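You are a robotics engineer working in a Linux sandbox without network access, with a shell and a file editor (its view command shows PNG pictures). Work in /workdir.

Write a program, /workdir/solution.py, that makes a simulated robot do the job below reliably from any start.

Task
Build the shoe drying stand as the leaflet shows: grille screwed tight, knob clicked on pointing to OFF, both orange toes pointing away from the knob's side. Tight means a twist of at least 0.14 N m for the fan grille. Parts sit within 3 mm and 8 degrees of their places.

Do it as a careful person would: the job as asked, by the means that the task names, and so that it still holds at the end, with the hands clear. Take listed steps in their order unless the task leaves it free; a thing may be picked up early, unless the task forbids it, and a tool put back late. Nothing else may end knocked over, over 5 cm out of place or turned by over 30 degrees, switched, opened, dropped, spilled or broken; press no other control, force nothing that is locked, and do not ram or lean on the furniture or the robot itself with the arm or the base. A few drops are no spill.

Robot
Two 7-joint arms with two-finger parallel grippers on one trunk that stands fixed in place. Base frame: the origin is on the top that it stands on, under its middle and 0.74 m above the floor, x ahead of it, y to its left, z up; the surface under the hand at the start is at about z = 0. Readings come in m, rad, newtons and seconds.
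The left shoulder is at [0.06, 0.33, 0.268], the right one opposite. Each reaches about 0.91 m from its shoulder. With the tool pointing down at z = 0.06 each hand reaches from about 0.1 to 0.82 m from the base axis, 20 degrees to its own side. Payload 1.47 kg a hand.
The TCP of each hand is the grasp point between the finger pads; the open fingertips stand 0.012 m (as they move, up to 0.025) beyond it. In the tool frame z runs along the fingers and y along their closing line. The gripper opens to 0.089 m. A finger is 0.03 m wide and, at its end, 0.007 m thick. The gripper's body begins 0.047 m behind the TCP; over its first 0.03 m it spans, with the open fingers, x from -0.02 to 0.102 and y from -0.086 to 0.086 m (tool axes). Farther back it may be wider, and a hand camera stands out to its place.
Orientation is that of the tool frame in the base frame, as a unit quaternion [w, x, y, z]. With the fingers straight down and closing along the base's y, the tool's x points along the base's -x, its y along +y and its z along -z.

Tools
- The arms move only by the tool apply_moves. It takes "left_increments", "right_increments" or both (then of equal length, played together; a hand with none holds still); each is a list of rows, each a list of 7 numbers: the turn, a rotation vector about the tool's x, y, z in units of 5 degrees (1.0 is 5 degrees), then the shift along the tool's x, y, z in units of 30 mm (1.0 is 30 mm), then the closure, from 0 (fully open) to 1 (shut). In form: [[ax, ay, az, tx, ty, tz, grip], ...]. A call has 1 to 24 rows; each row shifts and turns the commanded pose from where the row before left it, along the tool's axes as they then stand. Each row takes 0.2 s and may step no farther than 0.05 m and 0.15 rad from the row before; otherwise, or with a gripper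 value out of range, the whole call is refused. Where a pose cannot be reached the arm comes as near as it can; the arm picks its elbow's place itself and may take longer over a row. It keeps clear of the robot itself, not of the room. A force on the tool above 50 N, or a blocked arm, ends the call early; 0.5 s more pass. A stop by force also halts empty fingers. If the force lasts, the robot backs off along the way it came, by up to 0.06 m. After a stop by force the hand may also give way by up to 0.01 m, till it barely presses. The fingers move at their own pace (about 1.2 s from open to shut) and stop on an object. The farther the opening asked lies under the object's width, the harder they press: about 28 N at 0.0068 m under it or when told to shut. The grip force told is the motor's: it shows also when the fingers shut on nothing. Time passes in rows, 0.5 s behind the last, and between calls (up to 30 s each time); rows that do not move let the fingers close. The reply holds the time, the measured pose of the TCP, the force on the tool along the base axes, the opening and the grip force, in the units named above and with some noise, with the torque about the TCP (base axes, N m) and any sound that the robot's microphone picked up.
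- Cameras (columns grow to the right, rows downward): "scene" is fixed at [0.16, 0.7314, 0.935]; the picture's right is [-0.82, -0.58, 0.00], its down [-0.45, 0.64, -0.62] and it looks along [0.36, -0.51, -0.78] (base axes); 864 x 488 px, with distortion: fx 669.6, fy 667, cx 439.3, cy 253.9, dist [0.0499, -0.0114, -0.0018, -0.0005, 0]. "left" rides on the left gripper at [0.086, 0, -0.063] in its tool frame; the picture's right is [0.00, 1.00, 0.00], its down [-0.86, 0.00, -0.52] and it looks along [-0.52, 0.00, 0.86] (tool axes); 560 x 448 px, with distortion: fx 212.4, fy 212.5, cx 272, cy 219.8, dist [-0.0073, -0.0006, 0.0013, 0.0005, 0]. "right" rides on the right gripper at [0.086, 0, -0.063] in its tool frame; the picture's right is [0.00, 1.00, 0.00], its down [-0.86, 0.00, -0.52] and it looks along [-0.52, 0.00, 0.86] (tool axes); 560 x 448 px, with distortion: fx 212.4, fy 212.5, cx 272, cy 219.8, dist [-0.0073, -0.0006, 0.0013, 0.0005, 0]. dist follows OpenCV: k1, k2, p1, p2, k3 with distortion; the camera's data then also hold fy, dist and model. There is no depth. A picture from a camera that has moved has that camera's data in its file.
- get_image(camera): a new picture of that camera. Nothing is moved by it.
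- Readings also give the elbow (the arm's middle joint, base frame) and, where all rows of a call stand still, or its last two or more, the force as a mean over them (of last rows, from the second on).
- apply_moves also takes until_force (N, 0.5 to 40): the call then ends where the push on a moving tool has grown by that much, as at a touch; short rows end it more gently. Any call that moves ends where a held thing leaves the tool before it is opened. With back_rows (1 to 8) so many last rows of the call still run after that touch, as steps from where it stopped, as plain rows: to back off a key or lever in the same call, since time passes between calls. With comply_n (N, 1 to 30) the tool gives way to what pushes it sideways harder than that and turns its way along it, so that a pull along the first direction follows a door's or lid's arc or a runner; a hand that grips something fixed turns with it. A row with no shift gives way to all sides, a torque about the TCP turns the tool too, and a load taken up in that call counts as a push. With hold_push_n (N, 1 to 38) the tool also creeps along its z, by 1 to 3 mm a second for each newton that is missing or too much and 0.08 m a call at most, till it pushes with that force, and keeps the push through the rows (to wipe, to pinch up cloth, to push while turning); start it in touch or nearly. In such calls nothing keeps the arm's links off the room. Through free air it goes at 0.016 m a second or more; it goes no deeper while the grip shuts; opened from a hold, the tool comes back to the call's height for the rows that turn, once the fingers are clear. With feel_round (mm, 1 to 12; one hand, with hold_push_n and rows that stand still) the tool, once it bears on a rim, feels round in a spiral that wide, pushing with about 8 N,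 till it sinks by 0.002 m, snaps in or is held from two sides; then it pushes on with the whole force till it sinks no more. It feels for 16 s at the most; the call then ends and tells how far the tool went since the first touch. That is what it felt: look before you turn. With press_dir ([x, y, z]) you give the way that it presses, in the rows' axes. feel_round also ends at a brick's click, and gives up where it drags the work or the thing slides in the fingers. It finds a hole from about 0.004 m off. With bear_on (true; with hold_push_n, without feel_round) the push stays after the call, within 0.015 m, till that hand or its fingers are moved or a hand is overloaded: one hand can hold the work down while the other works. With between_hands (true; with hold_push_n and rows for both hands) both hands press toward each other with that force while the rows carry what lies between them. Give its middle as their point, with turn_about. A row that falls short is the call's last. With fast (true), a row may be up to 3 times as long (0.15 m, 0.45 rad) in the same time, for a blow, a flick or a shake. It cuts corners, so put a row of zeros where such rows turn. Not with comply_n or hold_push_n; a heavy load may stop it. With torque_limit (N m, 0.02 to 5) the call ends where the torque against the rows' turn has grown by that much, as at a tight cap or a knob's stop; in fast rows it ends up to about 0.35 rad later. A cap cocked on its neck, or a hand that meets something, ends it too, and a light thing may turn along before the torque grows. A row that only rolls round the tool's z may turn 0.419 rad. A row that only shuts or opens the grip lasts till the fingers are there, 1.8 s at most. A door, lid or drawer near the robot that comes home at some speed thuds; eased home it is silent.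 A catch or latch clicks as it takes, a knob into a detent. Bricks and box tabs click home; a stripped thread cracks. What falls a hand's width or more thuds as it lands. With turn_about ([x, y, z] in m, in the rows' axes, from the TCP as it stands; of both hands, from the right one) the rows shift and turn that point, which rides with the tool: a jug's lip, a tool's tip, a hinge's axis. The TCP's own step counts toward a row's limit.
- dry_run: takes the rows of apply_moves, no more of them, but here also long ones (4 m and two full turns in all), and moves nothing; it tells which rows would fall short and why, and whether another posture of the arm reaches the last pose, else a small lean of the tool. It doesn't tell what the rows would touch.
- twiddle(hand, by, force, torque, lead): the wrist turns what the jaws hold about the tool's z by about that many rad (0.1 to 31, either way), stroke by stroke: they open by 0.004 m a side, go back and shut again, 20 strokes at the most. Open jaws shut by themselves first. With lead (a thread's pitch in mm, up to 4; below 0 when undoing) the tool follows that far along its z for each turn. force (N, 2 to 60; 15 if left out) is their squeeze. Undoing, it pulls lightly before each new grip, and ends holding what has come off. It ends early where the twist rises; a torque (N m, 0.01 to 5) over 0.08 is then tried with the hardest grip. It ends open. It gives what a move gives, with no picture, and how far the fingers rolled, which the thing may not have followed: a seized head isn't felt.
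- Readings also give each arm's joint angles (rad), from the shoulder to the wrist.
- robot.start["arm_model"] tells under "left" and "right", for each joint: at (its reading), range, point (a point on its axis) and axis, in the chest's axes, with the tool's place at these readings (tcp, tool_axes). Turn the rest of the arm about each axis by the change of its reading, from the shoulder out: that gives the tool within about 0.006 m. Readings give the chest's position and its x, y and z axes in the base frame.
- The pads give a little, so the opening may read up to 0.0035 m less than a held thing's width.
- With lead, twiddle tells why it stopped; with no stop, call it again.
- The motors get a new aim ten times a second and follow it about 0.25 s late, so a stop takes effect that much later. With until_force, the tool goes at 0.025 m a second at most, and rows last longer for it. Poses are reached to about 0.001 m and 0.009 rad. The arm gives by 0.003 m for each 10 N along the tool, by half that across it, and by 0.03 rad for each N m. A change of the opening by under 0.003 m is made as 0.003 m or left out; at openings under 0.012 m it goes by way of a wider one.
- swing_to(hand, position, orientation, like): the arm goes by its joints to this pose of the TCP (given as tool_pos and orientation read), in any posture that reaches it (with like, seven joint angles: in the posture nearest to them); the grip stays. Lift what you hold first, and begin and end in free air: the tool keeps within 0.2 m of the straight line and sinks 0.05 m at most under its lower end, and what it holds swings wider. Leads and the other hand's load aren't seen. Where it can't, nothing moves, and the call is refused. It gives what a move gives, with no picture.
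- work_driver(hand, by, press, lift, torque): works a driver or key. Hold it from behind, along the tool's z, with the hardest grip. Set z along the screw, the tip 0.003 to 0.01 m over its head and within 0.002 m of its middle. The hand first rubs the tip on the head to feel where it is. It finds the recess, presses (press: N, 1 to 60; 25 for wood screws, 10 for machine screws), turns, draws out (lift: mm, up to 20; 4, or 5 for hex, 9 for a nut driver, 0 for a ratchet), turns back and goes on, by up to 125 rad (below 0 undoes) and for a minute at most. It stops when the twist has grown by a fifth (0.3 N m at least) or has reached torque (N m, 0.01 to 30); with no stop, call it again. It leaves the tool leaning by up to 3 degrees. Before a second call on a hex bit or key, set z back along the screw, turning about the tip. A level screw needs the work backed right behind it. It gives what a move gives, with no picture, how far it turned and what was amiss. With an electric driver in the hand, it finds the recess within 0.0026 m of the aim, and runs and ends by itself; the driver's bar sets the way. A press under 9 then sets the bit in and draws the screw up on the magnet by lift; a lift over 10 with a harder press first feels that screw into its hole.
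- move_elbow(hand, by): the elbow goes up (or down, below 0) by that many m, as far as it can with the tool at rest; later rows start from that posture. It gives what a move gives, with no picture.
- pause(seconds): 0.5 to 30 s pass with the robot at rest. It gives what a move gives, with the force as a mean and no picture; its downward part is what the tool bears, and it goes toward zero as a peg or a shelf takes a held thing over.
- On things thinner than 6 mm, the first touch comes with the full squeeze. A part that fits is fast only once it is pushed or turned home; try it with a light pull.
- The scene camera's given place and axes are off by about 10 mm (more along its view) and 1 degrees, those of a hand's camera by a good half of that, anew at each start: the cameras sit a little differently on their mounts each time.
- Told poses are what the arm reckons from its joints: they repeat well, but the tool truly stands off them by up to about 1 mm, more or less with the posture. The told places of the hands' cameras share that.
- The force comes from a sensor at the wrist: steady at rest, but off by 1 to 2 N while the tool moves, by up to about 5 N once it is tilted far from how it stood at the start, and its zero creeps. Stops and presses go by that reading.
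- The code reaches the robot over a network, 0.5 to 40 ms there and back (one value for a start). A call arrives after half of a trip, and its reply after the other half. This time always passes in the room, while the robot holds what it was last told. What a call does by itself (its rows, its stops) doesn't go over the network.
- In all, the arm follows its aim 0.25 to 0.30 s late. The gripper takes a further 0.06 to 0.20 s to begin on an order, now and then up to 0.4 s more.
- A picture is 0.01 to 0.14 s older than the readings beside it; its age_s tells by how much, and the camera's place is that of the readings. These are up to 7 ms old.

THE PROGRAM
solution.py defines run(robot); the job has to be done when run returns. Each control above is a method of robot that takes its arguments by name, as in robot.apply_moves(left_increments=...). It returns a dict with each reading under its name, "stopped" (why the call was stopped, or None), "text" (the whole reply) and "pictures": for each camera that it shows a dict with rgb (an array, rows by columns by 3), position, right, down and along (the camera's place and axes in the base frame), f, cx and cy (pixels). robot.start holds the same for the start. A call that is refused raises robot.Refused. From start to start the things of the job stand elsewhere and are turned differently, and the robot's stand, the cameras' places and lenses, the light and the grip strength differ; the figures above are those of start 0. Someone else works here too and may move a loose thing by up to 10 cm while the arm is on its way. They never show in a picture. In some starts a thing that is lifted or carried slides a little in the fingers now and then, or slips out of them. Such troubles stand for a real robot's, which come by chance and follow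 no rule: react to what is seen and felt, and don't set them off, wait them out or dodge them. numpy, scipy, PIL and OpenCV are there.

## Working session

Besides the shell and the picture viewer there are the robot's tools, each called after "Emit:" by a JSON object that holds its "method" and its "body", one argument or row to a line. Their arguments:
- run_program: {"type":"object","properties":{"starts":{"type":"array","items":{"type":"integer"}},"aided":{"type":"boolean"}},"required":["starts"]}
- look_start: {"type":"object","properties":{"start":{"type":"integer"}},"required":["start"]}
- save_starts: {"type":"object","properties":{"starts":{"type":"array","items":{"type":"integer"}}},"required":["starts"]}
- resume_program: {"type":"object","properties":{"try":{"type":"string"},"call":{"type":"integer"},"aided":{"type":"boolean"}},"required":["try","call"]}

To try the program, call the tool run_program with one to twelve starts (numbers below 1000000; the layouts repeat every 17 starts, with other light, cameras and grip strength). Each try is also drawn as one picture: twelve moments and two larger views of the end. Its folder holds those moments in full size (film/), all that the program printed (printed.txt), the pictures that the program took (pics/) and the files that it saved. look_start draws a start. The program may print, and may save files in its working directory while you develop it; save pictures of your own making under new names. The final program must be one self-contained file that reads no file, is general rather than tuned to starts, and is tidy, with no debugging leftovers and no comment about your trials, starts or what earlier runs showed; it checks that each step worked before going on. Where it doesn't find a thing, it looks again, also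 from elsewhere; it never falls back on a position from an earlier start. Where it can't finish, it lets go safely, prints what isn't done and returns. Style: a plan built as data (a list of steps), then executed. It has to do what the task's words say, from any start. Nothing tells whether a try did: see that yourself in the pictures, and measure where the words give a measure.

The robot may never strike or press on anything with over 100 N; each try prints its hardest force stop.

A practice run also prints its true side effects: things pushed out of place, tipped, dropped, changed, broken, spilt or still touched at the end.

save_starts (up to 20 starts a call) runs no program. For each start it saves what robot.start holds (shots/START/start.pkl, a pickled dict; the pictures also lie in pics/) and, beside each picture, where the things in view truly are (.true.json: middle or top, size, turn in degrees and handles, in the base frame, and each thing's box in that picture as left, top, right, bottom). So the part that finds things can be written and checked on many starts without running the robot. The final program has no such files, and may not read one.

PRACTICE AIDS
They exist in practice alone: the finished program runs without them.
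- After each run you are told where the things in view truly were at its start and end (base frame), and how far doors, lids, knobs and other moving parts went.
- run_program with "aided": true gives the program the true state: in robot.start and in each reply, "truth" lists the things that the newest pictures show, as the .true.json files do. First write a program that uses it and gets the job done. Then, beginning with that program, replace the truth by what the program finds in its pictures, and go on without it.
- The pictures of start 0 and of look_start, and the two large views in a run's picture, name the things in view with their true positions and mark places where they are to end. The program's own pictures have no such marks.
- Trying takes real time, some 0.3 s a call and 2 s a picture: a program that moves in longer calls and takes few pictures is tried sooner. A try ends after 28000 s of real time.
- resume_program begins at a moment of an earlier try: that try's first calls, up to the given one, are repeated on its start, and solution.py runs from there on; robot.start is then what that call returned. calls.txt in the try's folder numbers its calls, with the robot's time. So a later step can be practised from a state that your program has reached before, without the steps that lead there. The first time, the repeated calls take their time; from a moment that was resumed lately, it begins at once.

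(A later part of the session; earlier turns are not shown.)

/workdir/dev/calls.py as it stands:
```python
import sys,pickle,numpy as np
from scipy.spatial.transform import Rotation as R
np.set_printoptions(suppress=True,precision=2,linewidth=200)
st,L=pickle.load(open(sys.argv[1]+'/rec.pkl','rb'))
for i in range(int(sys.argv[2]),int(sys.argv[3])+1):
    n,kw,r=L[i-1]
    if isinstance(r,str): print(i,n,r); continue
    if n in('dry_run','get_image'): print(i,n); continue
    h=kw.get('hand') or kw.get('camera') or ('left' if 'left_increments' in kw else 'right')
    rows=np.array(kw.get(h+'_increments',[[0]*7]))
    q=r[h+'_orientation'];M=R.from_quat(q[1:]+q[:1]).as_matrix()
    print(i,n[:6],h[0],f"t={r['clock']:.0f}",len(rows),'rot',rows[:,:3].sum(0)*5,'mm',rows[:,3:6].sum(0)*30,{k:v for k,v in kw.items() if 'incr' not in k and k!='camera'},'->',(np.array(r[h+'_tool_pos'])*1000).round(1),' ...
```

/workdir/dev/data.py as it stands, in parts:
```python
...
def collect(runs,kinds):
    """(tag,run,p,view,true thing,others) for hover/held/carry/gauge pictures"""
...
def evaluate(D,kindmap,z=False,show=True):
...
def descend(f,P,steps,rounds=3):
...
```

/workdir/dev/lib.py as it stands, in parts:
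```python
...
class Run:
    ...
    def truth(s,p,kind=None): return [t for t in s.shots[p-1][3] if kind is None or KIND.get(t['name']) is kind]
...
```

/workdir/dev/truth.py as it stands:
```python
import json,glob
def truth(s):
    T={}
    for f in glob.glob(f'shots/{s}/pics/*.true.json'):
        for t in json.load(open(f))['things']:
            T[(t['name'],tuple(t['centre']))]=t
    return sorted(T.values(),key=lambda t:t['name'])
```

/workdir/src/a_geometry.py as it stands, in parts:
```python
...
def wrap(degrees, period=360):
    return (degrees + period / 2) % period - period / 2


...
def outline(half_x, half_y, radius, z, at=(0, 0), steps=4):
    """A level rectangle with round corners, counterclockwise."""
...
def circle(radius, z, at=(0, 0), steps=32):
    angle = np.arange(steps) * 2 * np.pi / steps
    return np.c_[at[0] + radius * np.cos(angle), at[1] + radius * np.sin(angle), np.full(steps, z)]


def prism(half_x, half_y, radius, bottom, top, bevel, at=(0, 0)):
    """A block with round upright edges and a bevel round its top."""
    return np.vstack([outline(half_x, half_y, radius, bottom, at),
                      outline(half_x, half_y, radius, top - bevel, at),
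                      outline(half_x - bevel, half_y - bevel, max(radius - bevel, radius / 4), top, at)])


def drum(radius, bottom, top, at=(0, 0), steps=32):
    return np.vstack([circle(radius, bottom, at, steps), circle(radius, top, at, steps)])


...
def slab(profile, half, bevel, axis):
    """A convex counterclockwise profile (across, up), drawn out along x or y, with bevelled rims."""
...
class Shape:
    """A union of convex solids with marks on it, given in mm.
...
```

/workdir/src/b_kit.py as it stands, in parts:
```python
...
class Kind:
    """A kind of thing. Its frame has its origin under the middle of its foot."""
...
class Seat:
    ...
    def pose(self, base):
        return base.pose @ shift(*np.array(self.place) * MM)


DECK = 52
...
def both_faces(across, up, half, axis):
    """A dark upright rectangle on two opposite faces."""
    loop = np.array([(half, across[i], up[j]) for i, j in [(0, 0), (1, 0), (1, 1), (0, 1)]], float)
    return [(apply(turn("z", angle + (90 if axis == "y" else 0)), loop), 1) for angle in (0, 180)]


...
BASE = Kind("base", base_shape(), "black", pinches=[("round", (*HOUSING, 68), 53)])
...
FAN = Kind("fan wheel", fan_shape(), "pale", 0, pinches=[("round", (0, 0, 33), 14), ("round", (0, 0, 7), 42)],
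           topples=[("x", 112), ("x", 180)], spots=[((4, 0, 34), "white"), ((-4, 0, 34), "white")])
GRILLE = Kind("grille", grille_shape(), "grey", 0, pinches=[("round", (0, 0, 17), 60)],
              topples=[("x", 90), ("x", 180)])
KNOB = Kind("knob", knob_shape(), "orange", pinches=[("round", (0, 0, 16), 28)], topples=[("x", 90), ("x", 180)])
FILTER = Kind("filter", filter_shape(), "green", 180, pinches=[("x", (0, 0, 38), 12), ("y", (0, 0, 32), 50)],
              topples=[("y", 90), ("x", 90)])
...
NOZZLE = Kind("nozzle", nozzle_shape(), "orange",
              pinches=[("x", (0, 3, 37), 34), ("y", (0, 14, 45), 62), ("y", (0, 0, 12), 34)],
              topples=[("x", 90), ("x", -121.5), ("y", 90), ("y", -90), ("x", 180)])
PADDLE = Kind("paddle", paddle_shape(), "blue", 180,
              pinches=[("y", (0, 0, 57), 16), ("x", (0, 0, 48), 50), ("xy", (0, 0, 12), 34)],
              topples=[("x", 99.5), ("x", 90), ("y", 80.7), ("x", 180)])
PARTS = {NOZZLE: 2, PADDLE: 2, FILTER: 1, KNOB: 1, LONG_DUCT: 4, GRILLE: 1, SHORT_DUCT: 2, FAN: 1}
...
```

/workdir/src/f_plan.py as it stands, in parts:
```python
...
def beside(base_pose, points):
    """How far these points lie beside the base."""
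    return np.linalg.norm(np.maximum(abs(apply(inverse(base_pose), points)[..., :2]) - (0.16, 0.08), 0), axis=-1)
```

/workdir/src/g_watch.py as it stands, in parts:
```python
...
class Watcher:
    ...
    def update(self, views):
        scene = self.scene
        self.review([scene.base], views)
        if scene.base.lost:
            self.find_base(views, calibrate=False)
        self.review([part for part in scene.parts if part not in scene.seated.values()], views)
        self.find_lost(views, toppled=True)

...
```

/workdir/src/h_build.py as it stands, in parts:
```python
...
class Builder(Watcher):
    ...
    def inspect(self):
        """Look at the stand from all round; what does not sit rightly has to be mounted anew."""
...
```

```bash
cd /workdir && cat > dev/t_base3.py <<'E'
from data import *
D0=collect(['015','016_start1','016_start2','016_start3','016_start4'],list(PARTS))
D=[]
for tag,R,p,v,t,oth in D0:
    b=[o for o in oth if o.kind is BASE]
    if tag in('carry','gauge') and b and beside(b[0].pose,t.middle)<.01 and len([o for o in oth if o.pose[2,3]>.04])<7:
        D.append((tag,R,p,v,b[0],[o for o in oth+[t] if o.kind is not BASE]))
D=D[::2];print(len(D))
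def mk(hx=160,hy=80,rad=7,top=51.6,bev=4,hr=27,hz=78,hi=23.2,hy0=-32.4,sw=13.5,sz=68,sb=1.5,hole=9.6,ry=45.8,fy=-40.5,rx=62,fx=130,lx=-71.8,ly=-36.7,lz=72.7,lw=9.9,ll=28.6,lt=2.3,kx=69.8,ky=-45.6,kz=63.7):
    A=[(-rx,ry),(rx,ry),(-fx,fy),(fx,fy)];H=(0,hy0);L=(lx,ly);K=(kx,ky)
    solids = [prism(hx, hy, rad, 0, top, bev), drum(hr, DECK, hz, H), prism(lw, ll, 1, DECK, lz, 0.3, L),
              drum(3, DECK, kz, K, 12)] + [prism(sw, sw, 4, DECK, sz, sb, at) for at in A]
    marks = [(outline(hole, hole, 2, sz, at), 1) for at in A]
    marks += [(circle(hi, hz, H), 1), (circle(2.5, 74.4, H, 12), -1), (circle(2.7, kz, K, 12), -1),
              (outline(lw, ll, 0.3, lz, L, 2), -1), (outline(lw-lt, ll-lt, 0.3, lz, L, 2), 1)]
    return Kind('b',Shape(solids, marks))
f=lambda **k: evaluate(D,{BASE:mk(**k)})
import inspect
P={k:v.default for k,v in inspect.signature(mk).parameters.items()}
print(f()[:2])
descend(f,P,dict(top=.4,bev=1,hx=.3,hy=.3,hz=.4,hr=.3,hi=.3,hy0=.3,sz=.4,hole=.2,sw=.3,ry=.3,fy=.3,rx=.3,fx=.3,lx=.3,ly=.3,lz=.4,lw=.2,ll=.2,lt=.3),2)
E
cat > dev/t_parts3.py <<'E'
from data import *
import inspect
RUNS=['015','016_start1','016_start2','016_start3','016_start4']
def nozzle(hw=17,rad=5.5,x1=16.6,y2=45.5,z2=46.5,y3=43.5,z3=58.2,y4=-6.1,z4=57.8,y5=-16.2,z5=45.1,w=17,bev=1.9,mz=58.1,my=5.5,mw=11):
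    toe = [(-17, 26), (x1, 26), (y2,z2), (y3,z3), (y4,z4), (y5,z5)]
    return Shape([prism(hw, hw, rad, 0, 26, 0.7), slab(toe, w, bev, "x")],[(outline(mw, 1.5, 0.2, mz, (0, my + 8 * i), 2), 1) for i in range(4)])
def paddle(hw=17,rad=5.5,h=25,x1=15.7,x2=25.3,z2=50.5,x3=17.7,z3=73.5,x4=9,z4=80,w=8,bev=2.4):
    edge = [(x1, 26), (x2,z2), (x3,z3), (x4,z4)]
    blade = slab(edge + [(-x, z) for x, z in edge[::-1]], w, bev, "y")
    slots = [mark for x in (-10, 0, 10) for mark in both_faces((x - 1.5, x + 1.5), (41.5, 66.5), w, "y")]
    return Shape([prism(hw, hw, rad, 0, h, 0.7), blade], slots)
def filt(hx=6,hy=25,rad=1.2,h=46,bev=1.5): return Shape([prism(hx, hy, rad, 0, h, bev)], both_faces((-20.4, 20.4), (13.6, 32.3), hx, "x"))
def grille(r=30,h=22,bev=.01,mz=22,r0=26.5,dr=3): return Shape([np.vstack([drum(r, 0, h-bev),circle(r-bev,h)])], [(circle(r0 - dr * i, mz), (-1) ** i) for i in range(6)])
def fan(r0=21,h0=1.4,r1=20.2,h1=14,r2=7,h2=34,hole=2.8): return Shape([drum(r0, 0, h0), drum(r1, h0, h1), drum(r2, h1, h2)],[(circle(hole, h2, steps=12), 1), (circle(r2, h2), -1)])
for K,mk in ((NOZZLE,nozzle),(PADDLE,paddle),(FILTER,filt),(GRILLE,grille),(FAN,fan)):
    D=collect(RUNS,[K]);print(K.name,len(D))
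    f=lambda **k: evaluate(D,{K:Kind('k',mk(**k))})
    P={k:v.default for k,v in inspect.signature(mk).parameters.items()}
    print(f()[:2])
    descend(f,P,{k:(.8 if k in('rad','bev') else .1 if k=='dr' else .3) for k in P},2)
E
cd dev; export OMP_NUM_THREADS=1 OPENBLAS_NUM_THREADS=1; (python t_parts3.py > p3.txt 2>&1 &) ; time python t_base3.py; cat p3.txt
```

```text
38
(np.float64(0.694842417193139), 'carry x -0.31±0.3 z +0.0±0.6 s0.68 | gauge x +0.09±0.5 z +0.3±0.3 s0.72')
{'hx': 160, 'hy': 79.7, 'rad': 7, 'top': 52.0, 'bev': 4, 'hr': 27, 'hz': 77.6, 'hi': 23.2, 'hy0': -32.4, 'sw': 13.2, 'sz': 68.4, 'sb': 1.5, 'hole': 9.6, 'ry': 46.1, 'fy': -40.2, 'rx': 62, 'fx': 130.3, 'lx': -72.1, 'ly': -35.8, 'lz': 72.7, 'lw': 9.9, 'll': 28.8, 'lt': 2.0, 'kx': 69.8, 'ky': -45.6, 'kz': 63.7} 0.757 carry x -0.17±0.3 z -0.1±0.5 s0.73 | gauge x +0.07±0.6 z +0.1±0.3 s0.80
{'hx': 159.8, 'hy': 79.7, 'rad': 7, 'top': 52.27, 'bev': 4, 'hr': 27, 'hz': 77.6, 'hi': 23.2, 'hy0': -32.4, 'sw': 12.8, 'sz': 68.4, 'sb': 1.5, 'hole': 9.6, 'ry': 46.3, 'fy': -40.0, 'rx': 62, 'fx': 130.3, 'lx': -72.1, 'ly': -35.8, 'lz': 72.7, 'lw': 9.9, 'll': 28.8, 'lt': 2.0, 'kx': 69.8, 'ky': -45.6, 'kz': 63.7} 0.766 carry x -0.21±0.3 z -0.2±0.5 s0.74 | gauge x +0.01±0.6 z +0.0±0.3 s0.81
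nozzle 34
(np.float64(0.7925032867454689), 'hover x -0.54±0.5 z -0.4±0.5 s0.84 | held x -0.96±0.7 z +0.5±0.2 s0.77 | carry x -1.09±0.7 z +0.5±0.6 s0.76 | gauge x -1.04±0.3 z -0.3±0.6 s0.83')
{'hw': 17.3, 'rad': 5.5, 'x1': 16.6, 'y2': 45.8, 'z2': 46.5, 'y3': 40.8, 'z3': 58.2, 'y4': -6.1, 'z4': 57.8, 'y5': -16.2, 'z5': 45.1, 'w': 17, 'bev': 1.9, 'mz': 58.4, 'my': 5.5, 'mw': 11} 0.836 hover x -0.41±0.5 z -0.8±0.3 s0.85 | held x -0.66±0.7 z +0.0±0.2 s0.83 | carry x -0.90±0.7 z +0.1±0.6 s0.82 | gauge x -0.86±0.3 z -0.4±0.5 s0.88
{'hw': 17.3, 'rad': 5.5, 'x1': 16.6, 'y2': 45.6, 'z2': 46.5, 'y3': 40.8, 'z3': 58.2, 'y4': -6.1, 'z4': 57.8, 'y5': -16.2, 'z5': 45.1, 'w': 17, 'bev': 1.9, 'mz': 58.4, 'my': 5.5, 'mw': 11} 0.838 hover x -0.39±0.5 z -0.6±0.4 s0.85 | held x -0.64±0.7 z +0.1±0.3 s0.83 | carry x -0.89±0.7 z +0.2±0.5 s0.82 | gauge x -0.86±0.3 z -0.3±0.5 s0.88
paddle 32
(np.float64(0.7384376920244949), 'hover x -0.32±0.5 z +0.7±0.6 s0.82 | held x -0.35±0.3 z +1.2±1.0 s0.65 | carry x -1.01±0.7 z +0.4±1.3 s0.73 | gauge x -0.86±0.3 z +0.2±1.9 s0.78')
{'hw': 17, 'rad': 5.5, 'h': 24.4, 'x1': 15.7, 'x2': 25.3, 'z2': 50.2, 'x3': 18.0, 'z3': 73.5, 'x4': 9.6, 'z4': 80, 'w': 8, 'bev': 1.6} 0.753 hover x -0.32±0.5 z +0.1±0.7 s0.84 | held x -0.33±0.3 z +1.0±0.6 s0.68 | carry x -0.97±0.7 z +0.1±1.4 s0.74 | gauge x -0.63±0.3 z -0.3±1.9 s0.79
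{'hw': 17, 'rad': 5.5, 'h': 24.4, 'x1': 15.7, 'x2': 25.5, 'z2': 50.2, 'x3': 18.0, 'z3': 73.5, 'x4': 9.6, 'z4': 80, 'w': 8, 'bev': 1.6} 0.754 hover x -0.32±0.5 z +0.1±0.7 s0.84 | held x -0.33±0.3 z +1.0±0.6 s0.68 | carry x -0.97±0.7 z +0.2±1.4 s0.74 | gauge x -0.59±0.3 z -0.4±2.0 s0.80
filter 16
(np.float64(0.7004026071661684), 'hover x -0.74±0.4 z -0.5±0.1 s0.82 | held x -1.37±0.5 z +0.2±0.8 s0.55 | carry x -0.83±0.4 z +0.7±0.4 s0.69 | gauge x -1.11±0.3 z +1.5±1.7 s0.74')
{'hx': 6, 'hy': 25.3, 'rad': 2.0, 'h': 46, 'bev': 1.5} 0.716 hover x -0.63±0.4 z -0.7±0.4 s0.83 | held x -1.48±0.5 z -0.1±0.4 s0.59 | carry x -0.97±0.4 z +0.2±0.4 s0.69 | gauge x -0.91±0.4 z +1.6±1.8 s0.75
{'hx': 5.8, 'hy': 25.3, 'rad': 2.0, 'h': 46, 'bev': 1.5} 0.719 hover x -0.61±0.4 z +0.1±0.7 s0.84 | held x -1.47±0.4 z +0.1±0.3 s0.65 | carry x -0.85±0.4 z +0.4±0.3 s0.67 | gauge x -0.96±0.4 z +3.7±1.5 s0.72
grille 35
(np.float64(0.7173801723192599), 'hover x -0.75±0.5 z +0.6±0.6 s0.76 | held x -0.82±0.6 z +0.7±0.6 s0.67 | carry x -0.95±0.8 z +0.5±0.7 s0.62 | gauge x -0.34±0.5 z +0.6±0.7 s0.77')
{'r': 30.3, 'h': 22, 'bev': 0.01, 'mz': 22.3, 'r0': 26.5, 'dr': 3} 0.727 hover x -0.59±0.5 z +0.1±0.7 s0.76 | held x -0.63±0.6 z +0.3±0.7 s0.69 | carry x -0.74±0.8 z -0.0±0.7 s0.63 | gauge x -0.18±0.5 z +0.1±0.7 s0.77
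{'r': 30.1, 'h': 22.2, 'bev': 0.01, 'mz': 22.3, 'r0': 26.5, 'dr': 3} 0.735 hover x -0.57±0.5 z +0.2±0.6 s0.77 | held x -0.59±0.6 z +0.3±0.6 s0.70 | carry x -0.70±0.8 z +0.1±0.7 s0.64 | gauge x -0.16±0.5 z +0.2±0.7 s0.78
fan wheel 23
(np.float64(0.5346002914356054), 'hover x -0.08±0.4 z +2.3±0.4 s0.52 | held x -0.13±0.2 z +1.5±0.4 s0.41 | carry x +0.27±0.2 z +2.5±0.6 s0.41 | gauge x -0.73±0.1 z +3.2±0.7 s0.85')
{'r0': 21.9, 'h0': 1.4, 'r1': 20.2, 'h1': 14, 'r2': 7.3, 'h2': 34, 'hole': 3.1} 0.612 hover x -0.47±0.4 z -0.8±0.7 s0.59 | held x -0.99±0.2 z -0.5±0.4 s0.45 | carry x -0.60±0.3 z +0.4±0.5 s0.56 | gauge x -0.63±0.1 z -0.7±0.6 s0.89
{'r0': 21.9, 'h0': 1.4, 'r1': 20.2, 'h1': 14, 'r2': 7.1, 'h2': 34.2, 'hole': 3.1} 0.619 hover x -0.40±0.4 z -0.9±0.7 s0.60 | held x -0.98±0.2 z -0.5±0.4 s0.45 | carry x -0.57±0.3 z +0.2±0.4 s0.58 | gauge x -0.54±0.1 z +1.5±0.7 s0.89
real	2m38.497s
user	2m36.178s
sys	0m1.353s
```

```bash
cd /workdir && cat > dev/t_base4.py <<'E'
exec(open('t_base3.py').read().split("print(f()[:2])")[0])
P.update(hx=159.9,hy=79.8,top=52.2,hz=77.8,hy0=-32,sw=13,sz=68.4,ry=46,fy=-40,lx=-72,ly=-36,ll=28.8,lt=2,kx=70,ky=-45)
print(f(**P)[:2])
descend(f,P,dict(top=.3,bev=1,rad=2,hx=.3,hy=.3,hz=.3,hr=.3,hi=.3,sz=.3,sb=.7,hole=.2,sw=.3,lz=.4,lw=.2,ll=.2,lt=.3,kz=.4),2)
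E
cd dev; export OMP_NUM_THREADS=1 OPENBLAS_NUM_THREADS=1;  time python t_base4.py; python - <<'E'
from lib import *
for r in ('015','016_start1','016_start2','016_start3','016_start4'):
    R=Run(r);out=[]
    for p in range(15,len(R.shots)+1):
        k=R.truth(p,KNOB);b=R.truth(p,BASE)
        if k and b and k[0]['centre'][2]>.05:
            o=(wrap(k[0]['yaw']-b[0]['yaw']),k[0]['centre'][2])
            if not out or out[-1][1:]!=o: out.append((p,*o))
    print(r,out[:9])
E
```

```text
38
(np.float64(0.752629695062754), 'carry x -0.21±0.3 z -0.2±0.5 s0.73 | gauge x +0.08±0.6 z +0.0±0.3 s0.80')
{'hx': 159.9, 'hy': 79.8, 'rad': 7, 'top': 52.2, 'bev': 4, 'hr': 27, 'hz': 77.8, 'hi': 23.2, 'hy0': -32, 'sw': 13, 'sz': 68.7, 'sb': 2.2, 'hole': 9.6, 'ry': 46, 'fy': -40, 'rx': 62, 'fx': 130, 'lx': -72, 'ly': -36, 'lz': 72.7, 'lw': 9.9, 'll': 28.8, 'lt': 2, 'kx': 70, 'ky': -45, 'kz': 63.7} 0.756 carry x -0.19±0.3 z -0.3±0.5 s0.73 | gauge x +0.08±0.6 z -0.0±0.3 s0.80
{'hx': 159.9, 'hy': 79.6, 'rad': 7, 'top': 52.2, 'bev': 4, 'hr': 27, 'hz': 78.0, 'hi': 23.2, 'hy0': -32, 'sw': 13, 'sz': 68.7, 'sb': 2.2, 'hole': 9.6, 'ry': 46, 'fy': -40, 'rx': 62, 'fx': 130, 'lx': -72, 'ly': -36, 'lz': 72.7, 'lw': 9.9, 'll': 28.8, 'lt': 2, 'kx': 70, 'ky': -45, 'kz': 63.7} 0.760 carry x -0.09±0.3 z -0.2±0.5 s0.73 | gauge x +0.14±0.6 z +0.1±0.3 s0.80
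015 [(28, 6.0, 0.099), (29, 6.0, 0.063), (31, 7.0, 0.061)]
016_start1 [(32, 19.0, 0.095), (33, 19.0, 0.063), (39, 18.0, 0.063), (40, 2.0, 0.095), (41, -2.0, 0.063), (43, -7.0, 0.061)]
016_start2 [(32, 0.0, 0.098), (33, 0.0, 0.063), (35, 4.0, 0.061)]
016_start3 [(33, 0.0, 0.1), (34, 3.0, 0.063), (36, 4.0, 0.061)]
016_start4 [(44, -1.0, 0.099), (45, -1.0, 0.063), (47, 3.0, 0.061)]
real	2m3.037s
user	2m2.393s
sys	0m1.153s
```

```bash
cd /workdir && python dev/calls.py runs/016_start1 176 189; sed -n 184,190p runs/016_start1/calls.txt | cut -c1-150; cat > solution.py <<'E'
import numpy as np
def run(robot):
    def show(tag,r): print(tag,r['right_tool_pos'],r['right_ft_force'],r['right_torque'],r['right_opening'],r['right_orientation'],r['stopped'],[l for l in r['text'].split('\n') if 'heard' in l])
    def knob(): print([ (t['centre'],t['yaw']) for t in robot.get_image(camera='right')['truth'] if 'knob' in t['name']])
    mv=lambda rows,**k: robot.apply_moves(right_increments=rows,**k)
    r=mv([[0,0,0,0,0,0,.55]]);show('start',r);knob()
    dz=(r['right_tool_pos'][2]-0.0828)/.03
    r=mv([[0,0,0,0,0,dz/6,.55]]*6,until_force=6);show('down',r)
    r=mv([[0,0,0,0,0,0,1]]);show('shut',r);knob()
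    for i in range(3):
        r=mv([[0,0,-.2,0,0,0,1]]*3,torque_limit=.15);show('turn',r);knob()
    r=mv([[0,0,0,0,0,0,.55]]);show('open',r);knob()
E
```

```text
176 apply_ r t=302 1 rot [0. 0. 0.] mm [0. 0. 0.] {} -> [ 516.4 -123.8  121.1] z [-0.3  0.3] yaw -149.9 F [0.2, -0.4, 0.3] w 0.0 elb  
177 get_image
178 apply_ r t=303 2 rot [-0.39  0.13  0.13] mm [ 0.25 -0.89 18.5 ] {'until_force': 6} -> [ 515.5 -122.   101.9] z [-0.2 -0.2] yaw -149.9 F [0.2, -0.2, 0.0] w 0.0 elb  
179 apply_ r t=305 4 rot [0.05 0.25 0.13] mm [0.11 1.02 7.29] {'until_force': 4} -> [ 517.2 -123.6   95.8] z [0.5 0. ] yaw -150.3 F [0.0, -0.3, 2.0] w 0.0 elb  stopped in row 4 (right hand):
180 apply_ r t=308 10 rot [0. 0. 0.] mm [0. 0. 0.] {'hold_push_n': 15, 'comply_n': 2} -> [ 517.4 -123.4   95.5] z [ 0.4 -0.1] yaw -150.0 F [-1.8, -1.1, 15.2] w 0.0 elb  
181 apply_ r t=309 5 rot [0. 0. 0.] mm [0. 0. 0.] {'hold_push_n': 1, 'comply_n': 2} -> [ 514.3 -124.8   95.5] z [-0.1 -0.3] yaw -150.0 F [-0.1, -0.3, 1.2] w 0.0 elb  
182 apply_ r t=312 10 rot [0. 0. 0.] mm [0. 0. 0.] {'hold_push_n': 24, 'comply_n': 2} -> [ 517.1 -123.3   95.4] z [ 0.7 -0. ] yaw -149.9 F [-1.9, -0.4, 24.7] w 0.0 elb  
183 apply_ r t=313 5 rot [0. 0. 0.] mm [0. 0. 0.] {'hold_push_n': 1, 'comply_n': 2} -> [ 511.3 -125.8   95.7] z [-0.3 -0.6] yaw -149.9 F [0.0, -0.1, 1.1] w 0.0 elb  
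184 apply_ r t=316 10 rot [0. 0. 0.] mm [0. 0. 0.] {'hold_push_n': 31, 'comply_n': 2} -> [ 511.5 -125.5   94.3] z [0.7 0.2] yaw -150.2 F [-1.6, -0.5, 29.5] w 0.0 elb  
185 apply_ r t=317 5 rot [0. 0. 0.] mm [0. 0. 0.] {'hold_push_n': 1, 'comply_n': 2} -> [ 506.8 -127.3   94.4] z [-0.3 -0.2] yaw -150.3 F [1.6, 0.6, 2.3] w 0.0 elb  
186 apply_ r t=318 1 rot [0. 0. 0.] mm [0. 0. 0.] {} -> [ 506.  -128.1   93.3] z [-0.3 -0.2] yaw -150.3 F [0.0, -0.5, -0.3] w 0.04 elb  
187 apply_ r t=320 2 rot [ 0.  0. -0.] mm [ -0.16   0.01 -25.  ] {} -> [ 506.3 -127.9  118.6] z [-0.3 -0.2] yaw -150.3 F [0.1, -0.4, -0.1] w 0.04 elb  
188 get_image
189 apply_ r t=321 3 rot [ 0.  0. -0.] mm [ -0.51   0.03 -81.4 ] {} -> [ 505.7 -128.3  199.7] z [-0.3 -0.2] yaw -150.3 F [0.2, 0.2, 0.0] w 0.04 elb  
184 315.7 s apply_moves
185 317.2 s apply_moves
186 318.5 s apply_moves
187 319.5 s apply_moves
188 319.5 s get_image
189 320.7 s apply_moves
190 325.0 s apply_moves
```

Emit:
{"method": "resume_program", "body": {
  "try": "016_start1",
  "call": 188,
  "aided": true
}}

```text
start 1: the program ran to its end; ended at 329 s after 13 calls; force stops 0; side effects: none; picture: runs/017_start1/film.png
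truly, at the start (base frame, m): drying stand base middle [0.564, -0.054, 0.039], turned -91.0 degrees; long air duct middle [0.597, 0.277, 0.048], turned -13.0 degrees; long air duct middle [0.329, -0.096, 0.048], turned 147.0 degrees; long air duct middle [0.607, 0.366, 0.048], turned -63.0 degrees; long air duct middle [0.613, -0.374, 0.048], turned 39.0 degrees; short air duct middle [0.52, 0.186, 0.036], turned -15.0 degrees; shoe nozzle middle [0.383, 0.008, 0.029], turned 1.0 degrees; glove paddle middle [0.507, 0.296, 0.04], turned -89.0 degrees; short air duct middle [0.431, -0.462, 0.036], turned -151.0 degrees; shoe nozzle middle [0.39, -0.25, 0.029], turned -86.0 degrees; glove paddle middle [0.654, -0.284, 0.04], turned 70.0 degrees; fan wheel middle [0.756, -0.114, 0.017], turned 122.0 degrees; odor filter middle [0.621, 0.184, 0.023], turned 147.0 degrees; fan grille middle [0.406, 0.266, 0.011], turned 110.0 degrees; timer knob middle [0.501, -0.356, 0.009], turned 128.0 degrees
truly, at the end (base frame, m): drying stand base middle [0.563, -0.054, 0.039], turned -91.0 degrees; long air duct middle [0.597, 0.277, 0.048], turned -13.0 degrees; long air duct middle [0.329, -0.096, 0.048], turned 147.0 degrees; long air duct middle [0.607, 0.366, 0.048], turned -63.0 degrees; long air duct middle [0.613, -0.374, 0.048], turned 39.0 degrees; short air duct middle [0.52, 0.186, 0.036], turned -15.0 degrees; shoe nozzle middle [0.383, 0.008, 0.029], turned 1.0 degrees; glove paddle middle [0.507, 0.296, 0.04], turned -89.0 degrees; short air duct middle [0.431, -0.462, 0.036], turned -151.0 degrees; shoe nozzle middle [0.39, -0.25, 0.029], turned -86.0 degrees; glove paddle middle [0.654, -0.284, 0.04], turned 70.0 degrees; fan wheel middle [0.531, -0.053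, 0.069], turned 150.0 degrees; odor filter middle [0.621, 0.184, 0.023], turned 147.0 degrees; fan grille middle [0.531, -0.053, 0.082], turned 26.0 degrees; timer knob middle [0.517, -0.123, 0.061], turned -89.0 degrees
start [0.506, -0.1279, 0.1183] [0.0, -0.4, 0.1] [0.06, -0.01, 0.01] 0.04 [0.001, 0.967, 0.256, -0.003] None []
[([0.517, -0.123, 0.061], -98.0)]
down [0.5058, -0.1278, 0.083] [0.0, 0.0, -0.1] [0.0, -0.01, 0.01] 0.04 [0.001, 0.967, 0.256, -0.003] None []
shut [0.5062, -0.1286, 0.083] [0.8, -2.5, 0.3] [0.01, -0.02, -0.01] 0.0276 [0.002, 0.967, 0.256, -0.003] None []
[([0.517, -0.123, 0.061], -98.0)]
turn [0.5065, -0.1291, 0.083] [1.2, -3.0, 0.1] [0.02, -0.04, -0.06] 0.0276 [0.002, 0.961, 0.278, -0.004] None []
[([0.517, -0.123, 0.061], -95.0)]
turn [0.5068, -0.1296, 0.0831] [2.1, -4.1, 0.3] [0.04, 0.01, -0.08] 0.0276 [0.002, 0.953, 0.304, -0.004] None []
[([0.517, -0.123, 0.061], -92.0)]
turn [0.5071, -0.1301, 0.0831] [2.1, -4.2, 0.3] [0.08, 0.01, -0.09] 0.0276 [0.002, 0.945, 0.328, -0.004] None []
[([0.517, -0.123, 0.061], -89.0)]
open [0.5071, -0.1301, 0.083] [-0.3, -0.2, 0.4] [0.03, -0.05, 0.0] 0.04 [0.002, 0.945, 0.327, -0.004] None []
[([0.517, -0.123, 0.061], -89.0)]
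```

```bash
cd /workdir && ls src dev && wc -l src/*.py && cat src/a_geometry.py src/b_kit.py
```

```text
dev:
ba.py
build.sh
cal0.npy
calls.py
data.py
dims.py
ex_base.py
ex_survey.py
layouts.py
lib.py
mkroom.py
models.py
mont.py
o.png
p3.txt
par.json
ref.pkl
room.pkl
showfit.py
sub.py
t.py
t_base3.py
t_base4.py
t_cal.py
t_cls.py
t_col.py
t_duct.py
t_duct2.py
t_duct3.py
t_find.py
t_knob.py
t_knob2.py
t_one.py
t_parts.py
t_parts3.py
t_plan.py
t_seed.py
tail.py
tr.sh
truth.py
u.py

src:
a_geometry.py
b_kit.py
c_arm.py
d_sight.py
e_room.py
f_plan.py
g_watch.py
h_build.py
  197 src/a_geometry.py
  178 src/b_kit.py
  158 src/c_arm.py
  337 src/d_sight.py
   92 src/e_room.py
  255 src/f_plan.py
  167 src/g_watch.py
  370 src/h_build.py
 1754 total
import collections
import contextlib
import functools
import itertools
from dataclasses import dataclass, field, replace

import cv2
import numpy as np
from scipy import ndimage
from scipy.spatial import ConvexHull
from scipy.spatial.transform import Rotation

MM = 0.001
HANDS = ("left", "right")


# ---------------------------------------------------------------- geometry

def frame(rotation=np.eye(3), place=(0, 0, 0)):
    pose = np.eye(4)
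    pose[:3, :3], pose[:3, 3] = rotation, place
    return pose


def shift(x=0.0, y=0.0, z=0.0):
    return frame(place=(x, y, z))


def turn(axis, degrees):
    i = "xyz".index(axis)
    j, k = (i + 1) % 3, (i + 2) % 3
    pose = np.eye(4)
    pose[j, j] = pose[k, k] = np.cos(np.radians(degrees))
    pose[k, j] = np.sin(np.radians(degrees))
    pose[j, k] = -pose[k, j]
    return pose


def inverse(pose):
    return frame(pose[:3, :3].T, -pose[:3, :3].T @ pose[:3, 3])


def apply(pose, points):
    return np.asarray(points) @ pose[:3, :3].T + pose[:3, 3]


def spin(vectors):
    """Rotation matrices for rotation vectors."""
    vectors = np.array(vectors, float)
    return Rotation.from_rotvec(vectors.reshape(-1, 3)).as_matrix().reshape(vectors.shape + (3,))


def from_step(step):
    """The pose made of a shift and a rotation vector (six numbers)."""
    return frame(spin(step[3:]), step[:3])


def to_step(pose):
    return np.r_[pose[:3, 3], Rotation.from_matrix(pose[:3, :3]).as_rotvec()]


def gap(a, b):
    """Distance (m) and angle (degrees) between two poses."""
    step = to_step(inverse(a) @ b)
    return np.linalg.norm(step[:3]), np.degrees(np.linalg.norm(step[3:]))


def blend(a, b, share):
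    return a @ from_step(to_step(inverse(a) @ b) * share)


def heading(pose):
    return np.degrees(np.arctan2(pose[1, 0], pose[0, 0]))


def wrap(degrees, period=360):
    return (degrees + period / 2) % period - period / 2


def unit(vectors):
    return vectors / (np.linalg.norm(vectors, axis=-1, keepdims=True) + 1e-12)


def dot(a, b):
    return np.einsum("...i,...i->...", a, b)


def outline(half_x, half_y, radius, z, at=(0, 0), steps=4):
    """A level rectangle with round corners, counterclockwise."""
    points = []
    for corner, (sx, sy) in enumerate([(1, 1), (-1, 1), (-1, -1), (1, -1)]):
        for angle in (corner + np.linspace(0, 1, steps)) * np.pi / 2:
            points.append((at[0] + sx * (half_x - radius) + radius * np.cos(angle),
                           at[1] + sy * (half_y - radius) + radius * np.sin(angle), z))
    return np.array(points)


def circle(radius, z, at=(0, 0), steps=32):
    angle = np.arange(steps) * 2 * np.pi / steps
    return np.c_[at[0] + radius * np.cos(angle), at[1] + radius * np.sin(angle), np.full(steps, z)]


def prism(half_x, half_y, radius, bottom, top, bevel, at=(0, 0)):
    """A block with round upright edges and a bevel round its top."""
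    return np.vstack([outline(half_x, half_y, radius, bottom, at),
                      outline(half_x, half_y, radius, top - bevel, at),
                      outline(half_x - bevel, half_y - bevel, max(radius - bevel, radius / 4), top, at)])


def drum(radius, bottom, top, at=(0, 0), steps=32):
    return np.vstack([circle(radius, bottom, at, steps), circle(radius, top, at, steps)])


def block(xs, ys, zs):
    return np.array(list(itertools.product(xs, ys, zs)), float)


def slab(profile, half, bevel, axis):
    """A convex counterclockwise profile (across, up), drawn out along x or y, with bevelled rims."""
    profile = np.array(profile, float)
    along = unit(np.roll(profile, -1, 0) - profile)
    inward = np.c_[-along[:, 1], along[:, 0]]
    before = np.roll(inward, 1, 0)
    inner = profile + bevel * (inward + before) / (1 + dot(inward, before))[:, None]
    layers = [(inner, -half), (profile, bevel - half), (profile, half - bevel), (inner, half)]
    points = np.vstack([np.c_[np.full(len(rim), offset), rim] for rim, offset in layers])
    return points if axis == "x" else points[:, [1, 0, 2]]


class Shape:
    """A union of convex solids with marks on it, given in mm.

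    A mark is a flat loop of points with the dark side on its left, seen from outside,
    and a sign: 1 if the loop is dark within, -1 if it is light within.
    """

    def __init__(self, solids, marks=()):
        self.solids = [np.asarray(solid, float) * MM for solid in solids]
        loops = [np.asarray(loop, float) * MM for loop, _ in marks]
        self.points = np.vstack(self.solids + loops)
        self.middles = np.array([(solid.min(0) + solid.max(0)) / 2 for solid in self.solids])
        self.radii = np.array([np.linalg.norm(solid - middle, axis=1).max()
                               for solid, middle in zip(self.solids, self.middles)])
        self.middle = (self.points.min(0) + self.points.max(0)) / 2
        self.radius = np.linalg.norm(self.points - self.middle, axis=1).max()
        self.planes, edges, first = [], [], 0
        for number, solid in enumerate(self.solids):
            hull = ConvexHull(solid)
            self.planes.append(np.unique(hull.equations.round(6) + 0.0, axis=0))
            for face, corner in np.ndindex(hull.neighbors.shape):
                other = hull.neighbors[face, corner]
                one, two = hull.equations[face, :3], hull.equations[other, :3]
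                if face < other and one @ two < 1 - 1e-9:
                    ends = np.delete(hull.simplices[face], corner) + first
                    edges.append((ends, one, two, unit(one + two), number))
            first += len(solid)
        for loop, (_, sign) in zip(loops, marks):
            following = np.roll(loop, -1, 0)
            normal = unit(np.cross(loop, following).sum(0))
            for i, along in enumerate(unit(following - loop)):
                ends = np.array([i, (i + 1) % len(loop)]) + first
                edges.append((ends, normal, -normal, sign * np.cross(along, normal), -1))
            first += len(loop)
        self.ends, self.face, self.other_face, self.outward, self.owner = map(np.array, zip(*edges))

    def cloud(self):
        """Points all over the surface, closer together on small solids."""
        points = []
        for solid, radius in zip(self.solids, self.radii):
            spacing = np.clip(radius / 7, 0.004, 0.012)
            for corners in solid[ConvexHull(solid).simplices]:
                count = int(np.ptp(corners, axis=0).max() / spacing) + 1
                shares = np.array([(i, j, count - i - j) for i in range(count + 1) for j in range(count + 1 - i)])
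                points.append(shares @ corners / count)
        points = np.vstack(points)
        return points[np.unique((points / 0.003).round(), axis=0, return_index=True)[1]]

    def distance(self, points):
        """A lower bound on the distance of each point from the shape; below zero within it."""
        return np.min([(points @ planes[:, :3].T + planes[:, 3]).max(1) for planes in self.planes], axis=0)

    def hits(self, eyes, rays, swell=0.0):
        """Where each ray enters each solid, in lengths of the ray (inf for a miss)."""
        eyes, rays = np.broadcast_arrays(eyes, rays)
        result = np.full((len(self.solids), len(rays)), np.inf)
        to_middles = self.middles[:, None] - eyes
        ahead = np.maximum(dot(to_middles, unit(rays)), 0)
        near = dot(to_middles, to_middles) - ahead ** 2 < (self.radii[:, None] + swell) ** 2
        for number in np.flatnonzero(near.any(1)):
            normals, offsets = self.planes[number][:, :3].T, self.planes[number][:, 3]
            rate = rays[near[number]] @ normals + 1e-12
            at = (swell - eyes[near[number]] @ normals - offsets) / rate
            enter = np.where(rate < 0, at, 0).max(1)
            leave = np.where(rate > 0, at, np.inf).min(1)
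            result[number, near[number]] = np.where(enter < leave, enter, np.inf)
        return result


# ---------------------------------------------------------------- the kit (sizes in mm)

@dataclass(eq=False)
class Kind:
    """A kind of thing. Its frame has its origin under the middle of its foot."""
    name: str
    shape: Shape
    colour: str = None
    period: int = 360       # the turn after which it is the same again; 0 if it is round
    pinches: tuple = ()     # (closing axes, point between the pads, width); the first is the one for mounting
    topples: tuple = ()     # turns into the other poses in which it can lie, the easiest to right first
    spots: tuple = ()       # (point, colour) where it shows another colour

    def rests(self):
        """Its poses on a level top, the upright one first."""
        turns = [np.eye(4)] + [turn(*topple) for topple in self.topples]
        return [shift(z=-apply(pose, np.vstack(self.shape.solids))[:, 2].min()) @ pose for pose in turns]


@dataclass(eq=False)
class Thing:
    kind: Kind
    pose: np.ndarray
    lost: bool = False

    @property
    def middle(self):
        return apply(self.pose, self.kind.shape.middle)

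    @property
    def top(self):
        return apply(self.pose, self.kind.shape.points)[:, 2].max()

    @property
    def upright(self):
        return self.pose[2, 2] > 0.98


@dataclass(eq=False)
class Seat:
    """Where a part belongs, in the base's frame."""
    name: str
    kind: Kind
    place: tuple
    entry: float            # how far above its place the part meets the seat
    proud: float = 0        # how far above its place it stands till it is screwed or clicked home
    on: "Seat" = None

    def pose(self, base):
        return base.pose @ shift(*np.array(self.place) * MM)


DECK = 52
REAR, FRONT = [(-62, 45.8), (62, 45.8)], [(-130, -40.5), (130, -40.5)]
HOUSING, SLOT, SHAFT = (0, -32.4), (-71.8, -36.7), (69.8, -45.6)


def base_shape():
    solids = [prism(160, 80, 7, 0, 51.6, 4), drum(27, DECK, 78, HOUSING), prism(9.9, 28.6, 1, DECK, 72.7, 0.3, SLOT),
              drum(3, DECK, 63.7, SHAFT, 12)] + [prism(13.5, 13.5, 4, DECK, 68, 1.5, at) for at in REAR + FRONT]
    marks = [(outline(9.6, 9.6, 2, 68, at), 1) for at in REAR + FRONT]
    marks += [(circle(23.2, 78, HOUSING), 1), (circle(2.5, 74.4, HOUSING, 12), -1), (circle(2.7, 63.7, SHAFT, 12), -1),
              (outline(9.9, 28.6, 0.3, 72.7, SLOT, 2), -1), (outline(7.6, 26.3, 0.3, 72.7, SLOT, 2), 1)]
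    return Shape(solids, marks)


def duct_shape(body):
    return Shape([prism(17, 17, 5.5, 0, body, 0.7), prism(13.4, 13.4, 3.5, body, body + 16, 3)],
                 [(outline(9.5, 9.5, 3, body + 16), 1)])


def nozzle_shape():
    toe = [(-17, 26), (16.6, 26), (45.5, 46.5), (43.5, 58.2), (-6.1, 57.8), (-16.2, 45.1)]
    return Shape([prism(17, 17, 5.5, 0, 26, 0.7), slab(toe, 17, 1.9, "x")],
                 [(outline(11, 1.5, 0.2, 58.1, (0, 5.5 + 8 * i), 2), 1) for i in range(4)])


def both_faces(across, up, half, axis):
    """A dark upright rectangle on two opposite faces."""
    loop = np.array([(half, across[i], up[j]) for i, j in [(0, 0), (1, 0), (1, 1), (0, 1)]], float)
    return [(apply(turn("z", angle + (90 if axis == "y" else 0)), loop), 1) for angle in (0, 180)]


def paddle_shape():
    edge = [(15.7, 26), (25.3, 50.5), (17.7, 73.5), (9, 80)]
    blade = slab(edge + [(-x, z) for x, z in edge[::-1]], 8, 2.4, "y")
    slots = [mark for x in (-10, 0, 10) for mark in both_faces((x - 1.5, x + 1.5), (41.5, 66.5), 8, "y")]
    return Shape([prism(17, 17, 5.5, 0, 25, 0.7), blade], slots)


def fan_shape():
    return Shape([drum(21, 0, 1.4), drum(20.2, 1.4, 14), drum(7, 14, 34)],
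                 [(circle(2.8, 34, steps=12), 1), (circle(7, 34), -1)])


def grille_shape():
    return Shape([drum(30, 0, 22)], [(circle(26.5 - 3 * i, 22), (-1) ** i) for i in range(6)])


def knob_shape():
    return Shape([np.vstack([drum(14, 0, 16.9), circle(12.9, 18)])], [(outline(1.3, 4.8, 0.1, 18.35, (0, 7.3), 2), -1)])


def filter_shape():
    return Shape([prism(6, 25, 1.2, 0, 46, 1.5)], both_faces((-20.4, 20.4), (13.6, 32.3), 6, "x"))


def leaflet_shape():
    lean = turn("x", 62)
    sheet = apply(lean, block((-210, 210), (0, 300), (-2, 0)))
    return Shape([sheet], [(apply(lean, outline(64, 32, 0.1, 0, (100, 44), 2)), 1)])


def fingertip(opening):
    """How far the fingertips stand beyond the TCP."""
    return np.sqrt(55 ** 2 - (opening / 2 - 9) ** 2) - 30


@functools.lru_cache(maxsize=None)
def hand_shape(opening):
    """The gripper with its linkage and wrist, in the tool's frame."""
    y, tip = opening / 2, fingertip(opening)
    solids = [block((-20, 20), (-56, 56), (-47, -150)), block((-60, 38), (-45, 45), (-100, -160)),
              drum(46, -290, -160, steps=12)]
    for side in (1, -1):
        solids += [block((-15, 15), (side * y, side * (y + 7)), (tip, tip - 10)),
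                   block((-16, 16), (side * y, side * (y + 13)), (tip - 7, tip - 42)),
                   np.vstack([block((-12, 12), (side * (y + 1), side * (y + 18)), (tip - 38,)),
                              block((-12, 12), (side * (y + 26),), (tip - 50,)),
                              block((-12, 12), (side * 10, side * (y + 42)), (tip - 70, tip - 78))])]
    return Shape(solids)


def duct(name, body, colour):
    return Kind(name, duct_shape(body), colour, 90,
                pinches=[("xy", (0, 0, body - 12), 34), ("xy", (0, 0, 16), 34)],
                topples=[("x", 90), ("x", 180)], spots=[((0, 0, body + 16), "black")])


BASE = Kind("base", base_shape(), "black", pinches=[("round", (*HOUSING, 68), 53)])
LEAFLET = Kind("leaflet", leaflet_shape(), spots=[
    (apply(turn("x", 62), (x, y, 0)), colour) for x, y, colour in
    [(75, 68, "orange"), (125, 68, "orange"), (49, 28, "blue"), (152, 28, "blue"), (50, 58, "black"),
     (100, 60, "black"), (150, 58, "black"), (15, 45, "light"), (185, 45, "light"), (150, 92, "light")]])
WALL = Kind("wall behind the leaflet", Shape([block((-1500, 1500), (275, 700), (0, 900))]))
COLUMN = Kind("column of the robot", Shape([drum(65, 0, 900, steps=16)]))

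FAN = Kind("fan wheel", fan_shape(), "pale", 0, pinches=[("round", (0, 0, 33), 14), ("round", (0, 0, 7), 42)],
           topples=[("x", 112), ("x", 180)], spots=[((4, 0, 34), "white"), ((-4, 0, 34), "white")])
GRILLE = Kind("grille", grille_shape(), "grey", 0, pinches=[("round", (0, 0, 17), 60)],
              topples=[("x", 90), ("x", 180)])
KNOB = Kind("knob", knob_shape(), "orange", pinches=[("round", (0, 0, 16), 28)], topples=[("x", 90), ("x", 180)])
FILTER = Kind("filter", filter_shape(), "green", 180, pinches=[("x", (0, 0, 38), 12), ("y", (0, 0, 32), 50)],
              topples=[("y", 90), ("x", 90)])
LONG_DUCT = duct("long duct", 80, "grey")
SHORT_DUCT = duct("short duct", 55, "white")
NOZZLE = Kind("nozzle", nozzle_shape(), "orange",
              pinches=[("x", (0, 3, 37), 34), ("y", (0, 14, 45), 62), ("y", (0, 0, 12), 34)],
              topples=[("x", 90), ("x", -121.5), ("y", 90), ("y", -90), ("x", 180)])
PADDLE = Kind("paddle", paddle_shape(), "blue", 180,
              pinches=[("y", (0, 0, 57), 16), ("x", (0, 0, 48), 50), ("xy", (0, 0, 12), 34)],
              topples=[("x", 99.5), ("x", 90), ("y", 80.7), ("x", 180)])
PARTS = {NOZZLE: 2, PADDLE: 2, FILTER: 1, KNOB: 1, LONG_DUCT: 4, GRILLE: 1, SHORT_DUCT: 2, FAN: 1}

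FAN_SEAT = Seat("fan wheel", FAN, (*HOUSING, DECK), entry=24)
GRILLE_SEAT = Seat("grille", GRILLE, (*HOUSING, 71), entry=7, proud=6)
KNOB_SEAT = Seat("knob", KNOB, (*SHAFT, DECK), entry=13, proud=1.2)
FILTER_SEAT = Seat("filter", FILTER, (*SLOT, DECK), entry=21)
REAR_SEATS = [Seat("rear long duct", LONG_DUCT, (*at, DECK), entry=16) for at in REAR]
FRONT_SEATS = [Seat("front long duct", LONG_DUCT, (*at, DECK), entry=16) for at in FRONT]
SHORT_SEATS = [Seat("short duct", SHORT_DUCT, (*seat.place[:2], DECK + 80), entry=16, on=seat) for seat in REAR_SEATS]
NOZZLE_SEATS = [Seat("nozzle", NOZZLE, (*seat.place[:2], DECK + 135), entry=16, on=seat) for seat in SHORT_SEATS]
PADDLE_SEATS = [Seat("paddle", PADDLE, (*seat.place[:2], DECK + 80), entry=16, on=seat) for seat in FRONT_SEATS]
SEATS = [FAN_SEAT, GRILLE_SEAT, KNOB_SEAT, FILTER_SEAT,
         *REAR_SEATS, *FRONT_SEATS, *SHORT_SEATS, *NOZZLE_SEATS, *PADDLE_SEATS]
```

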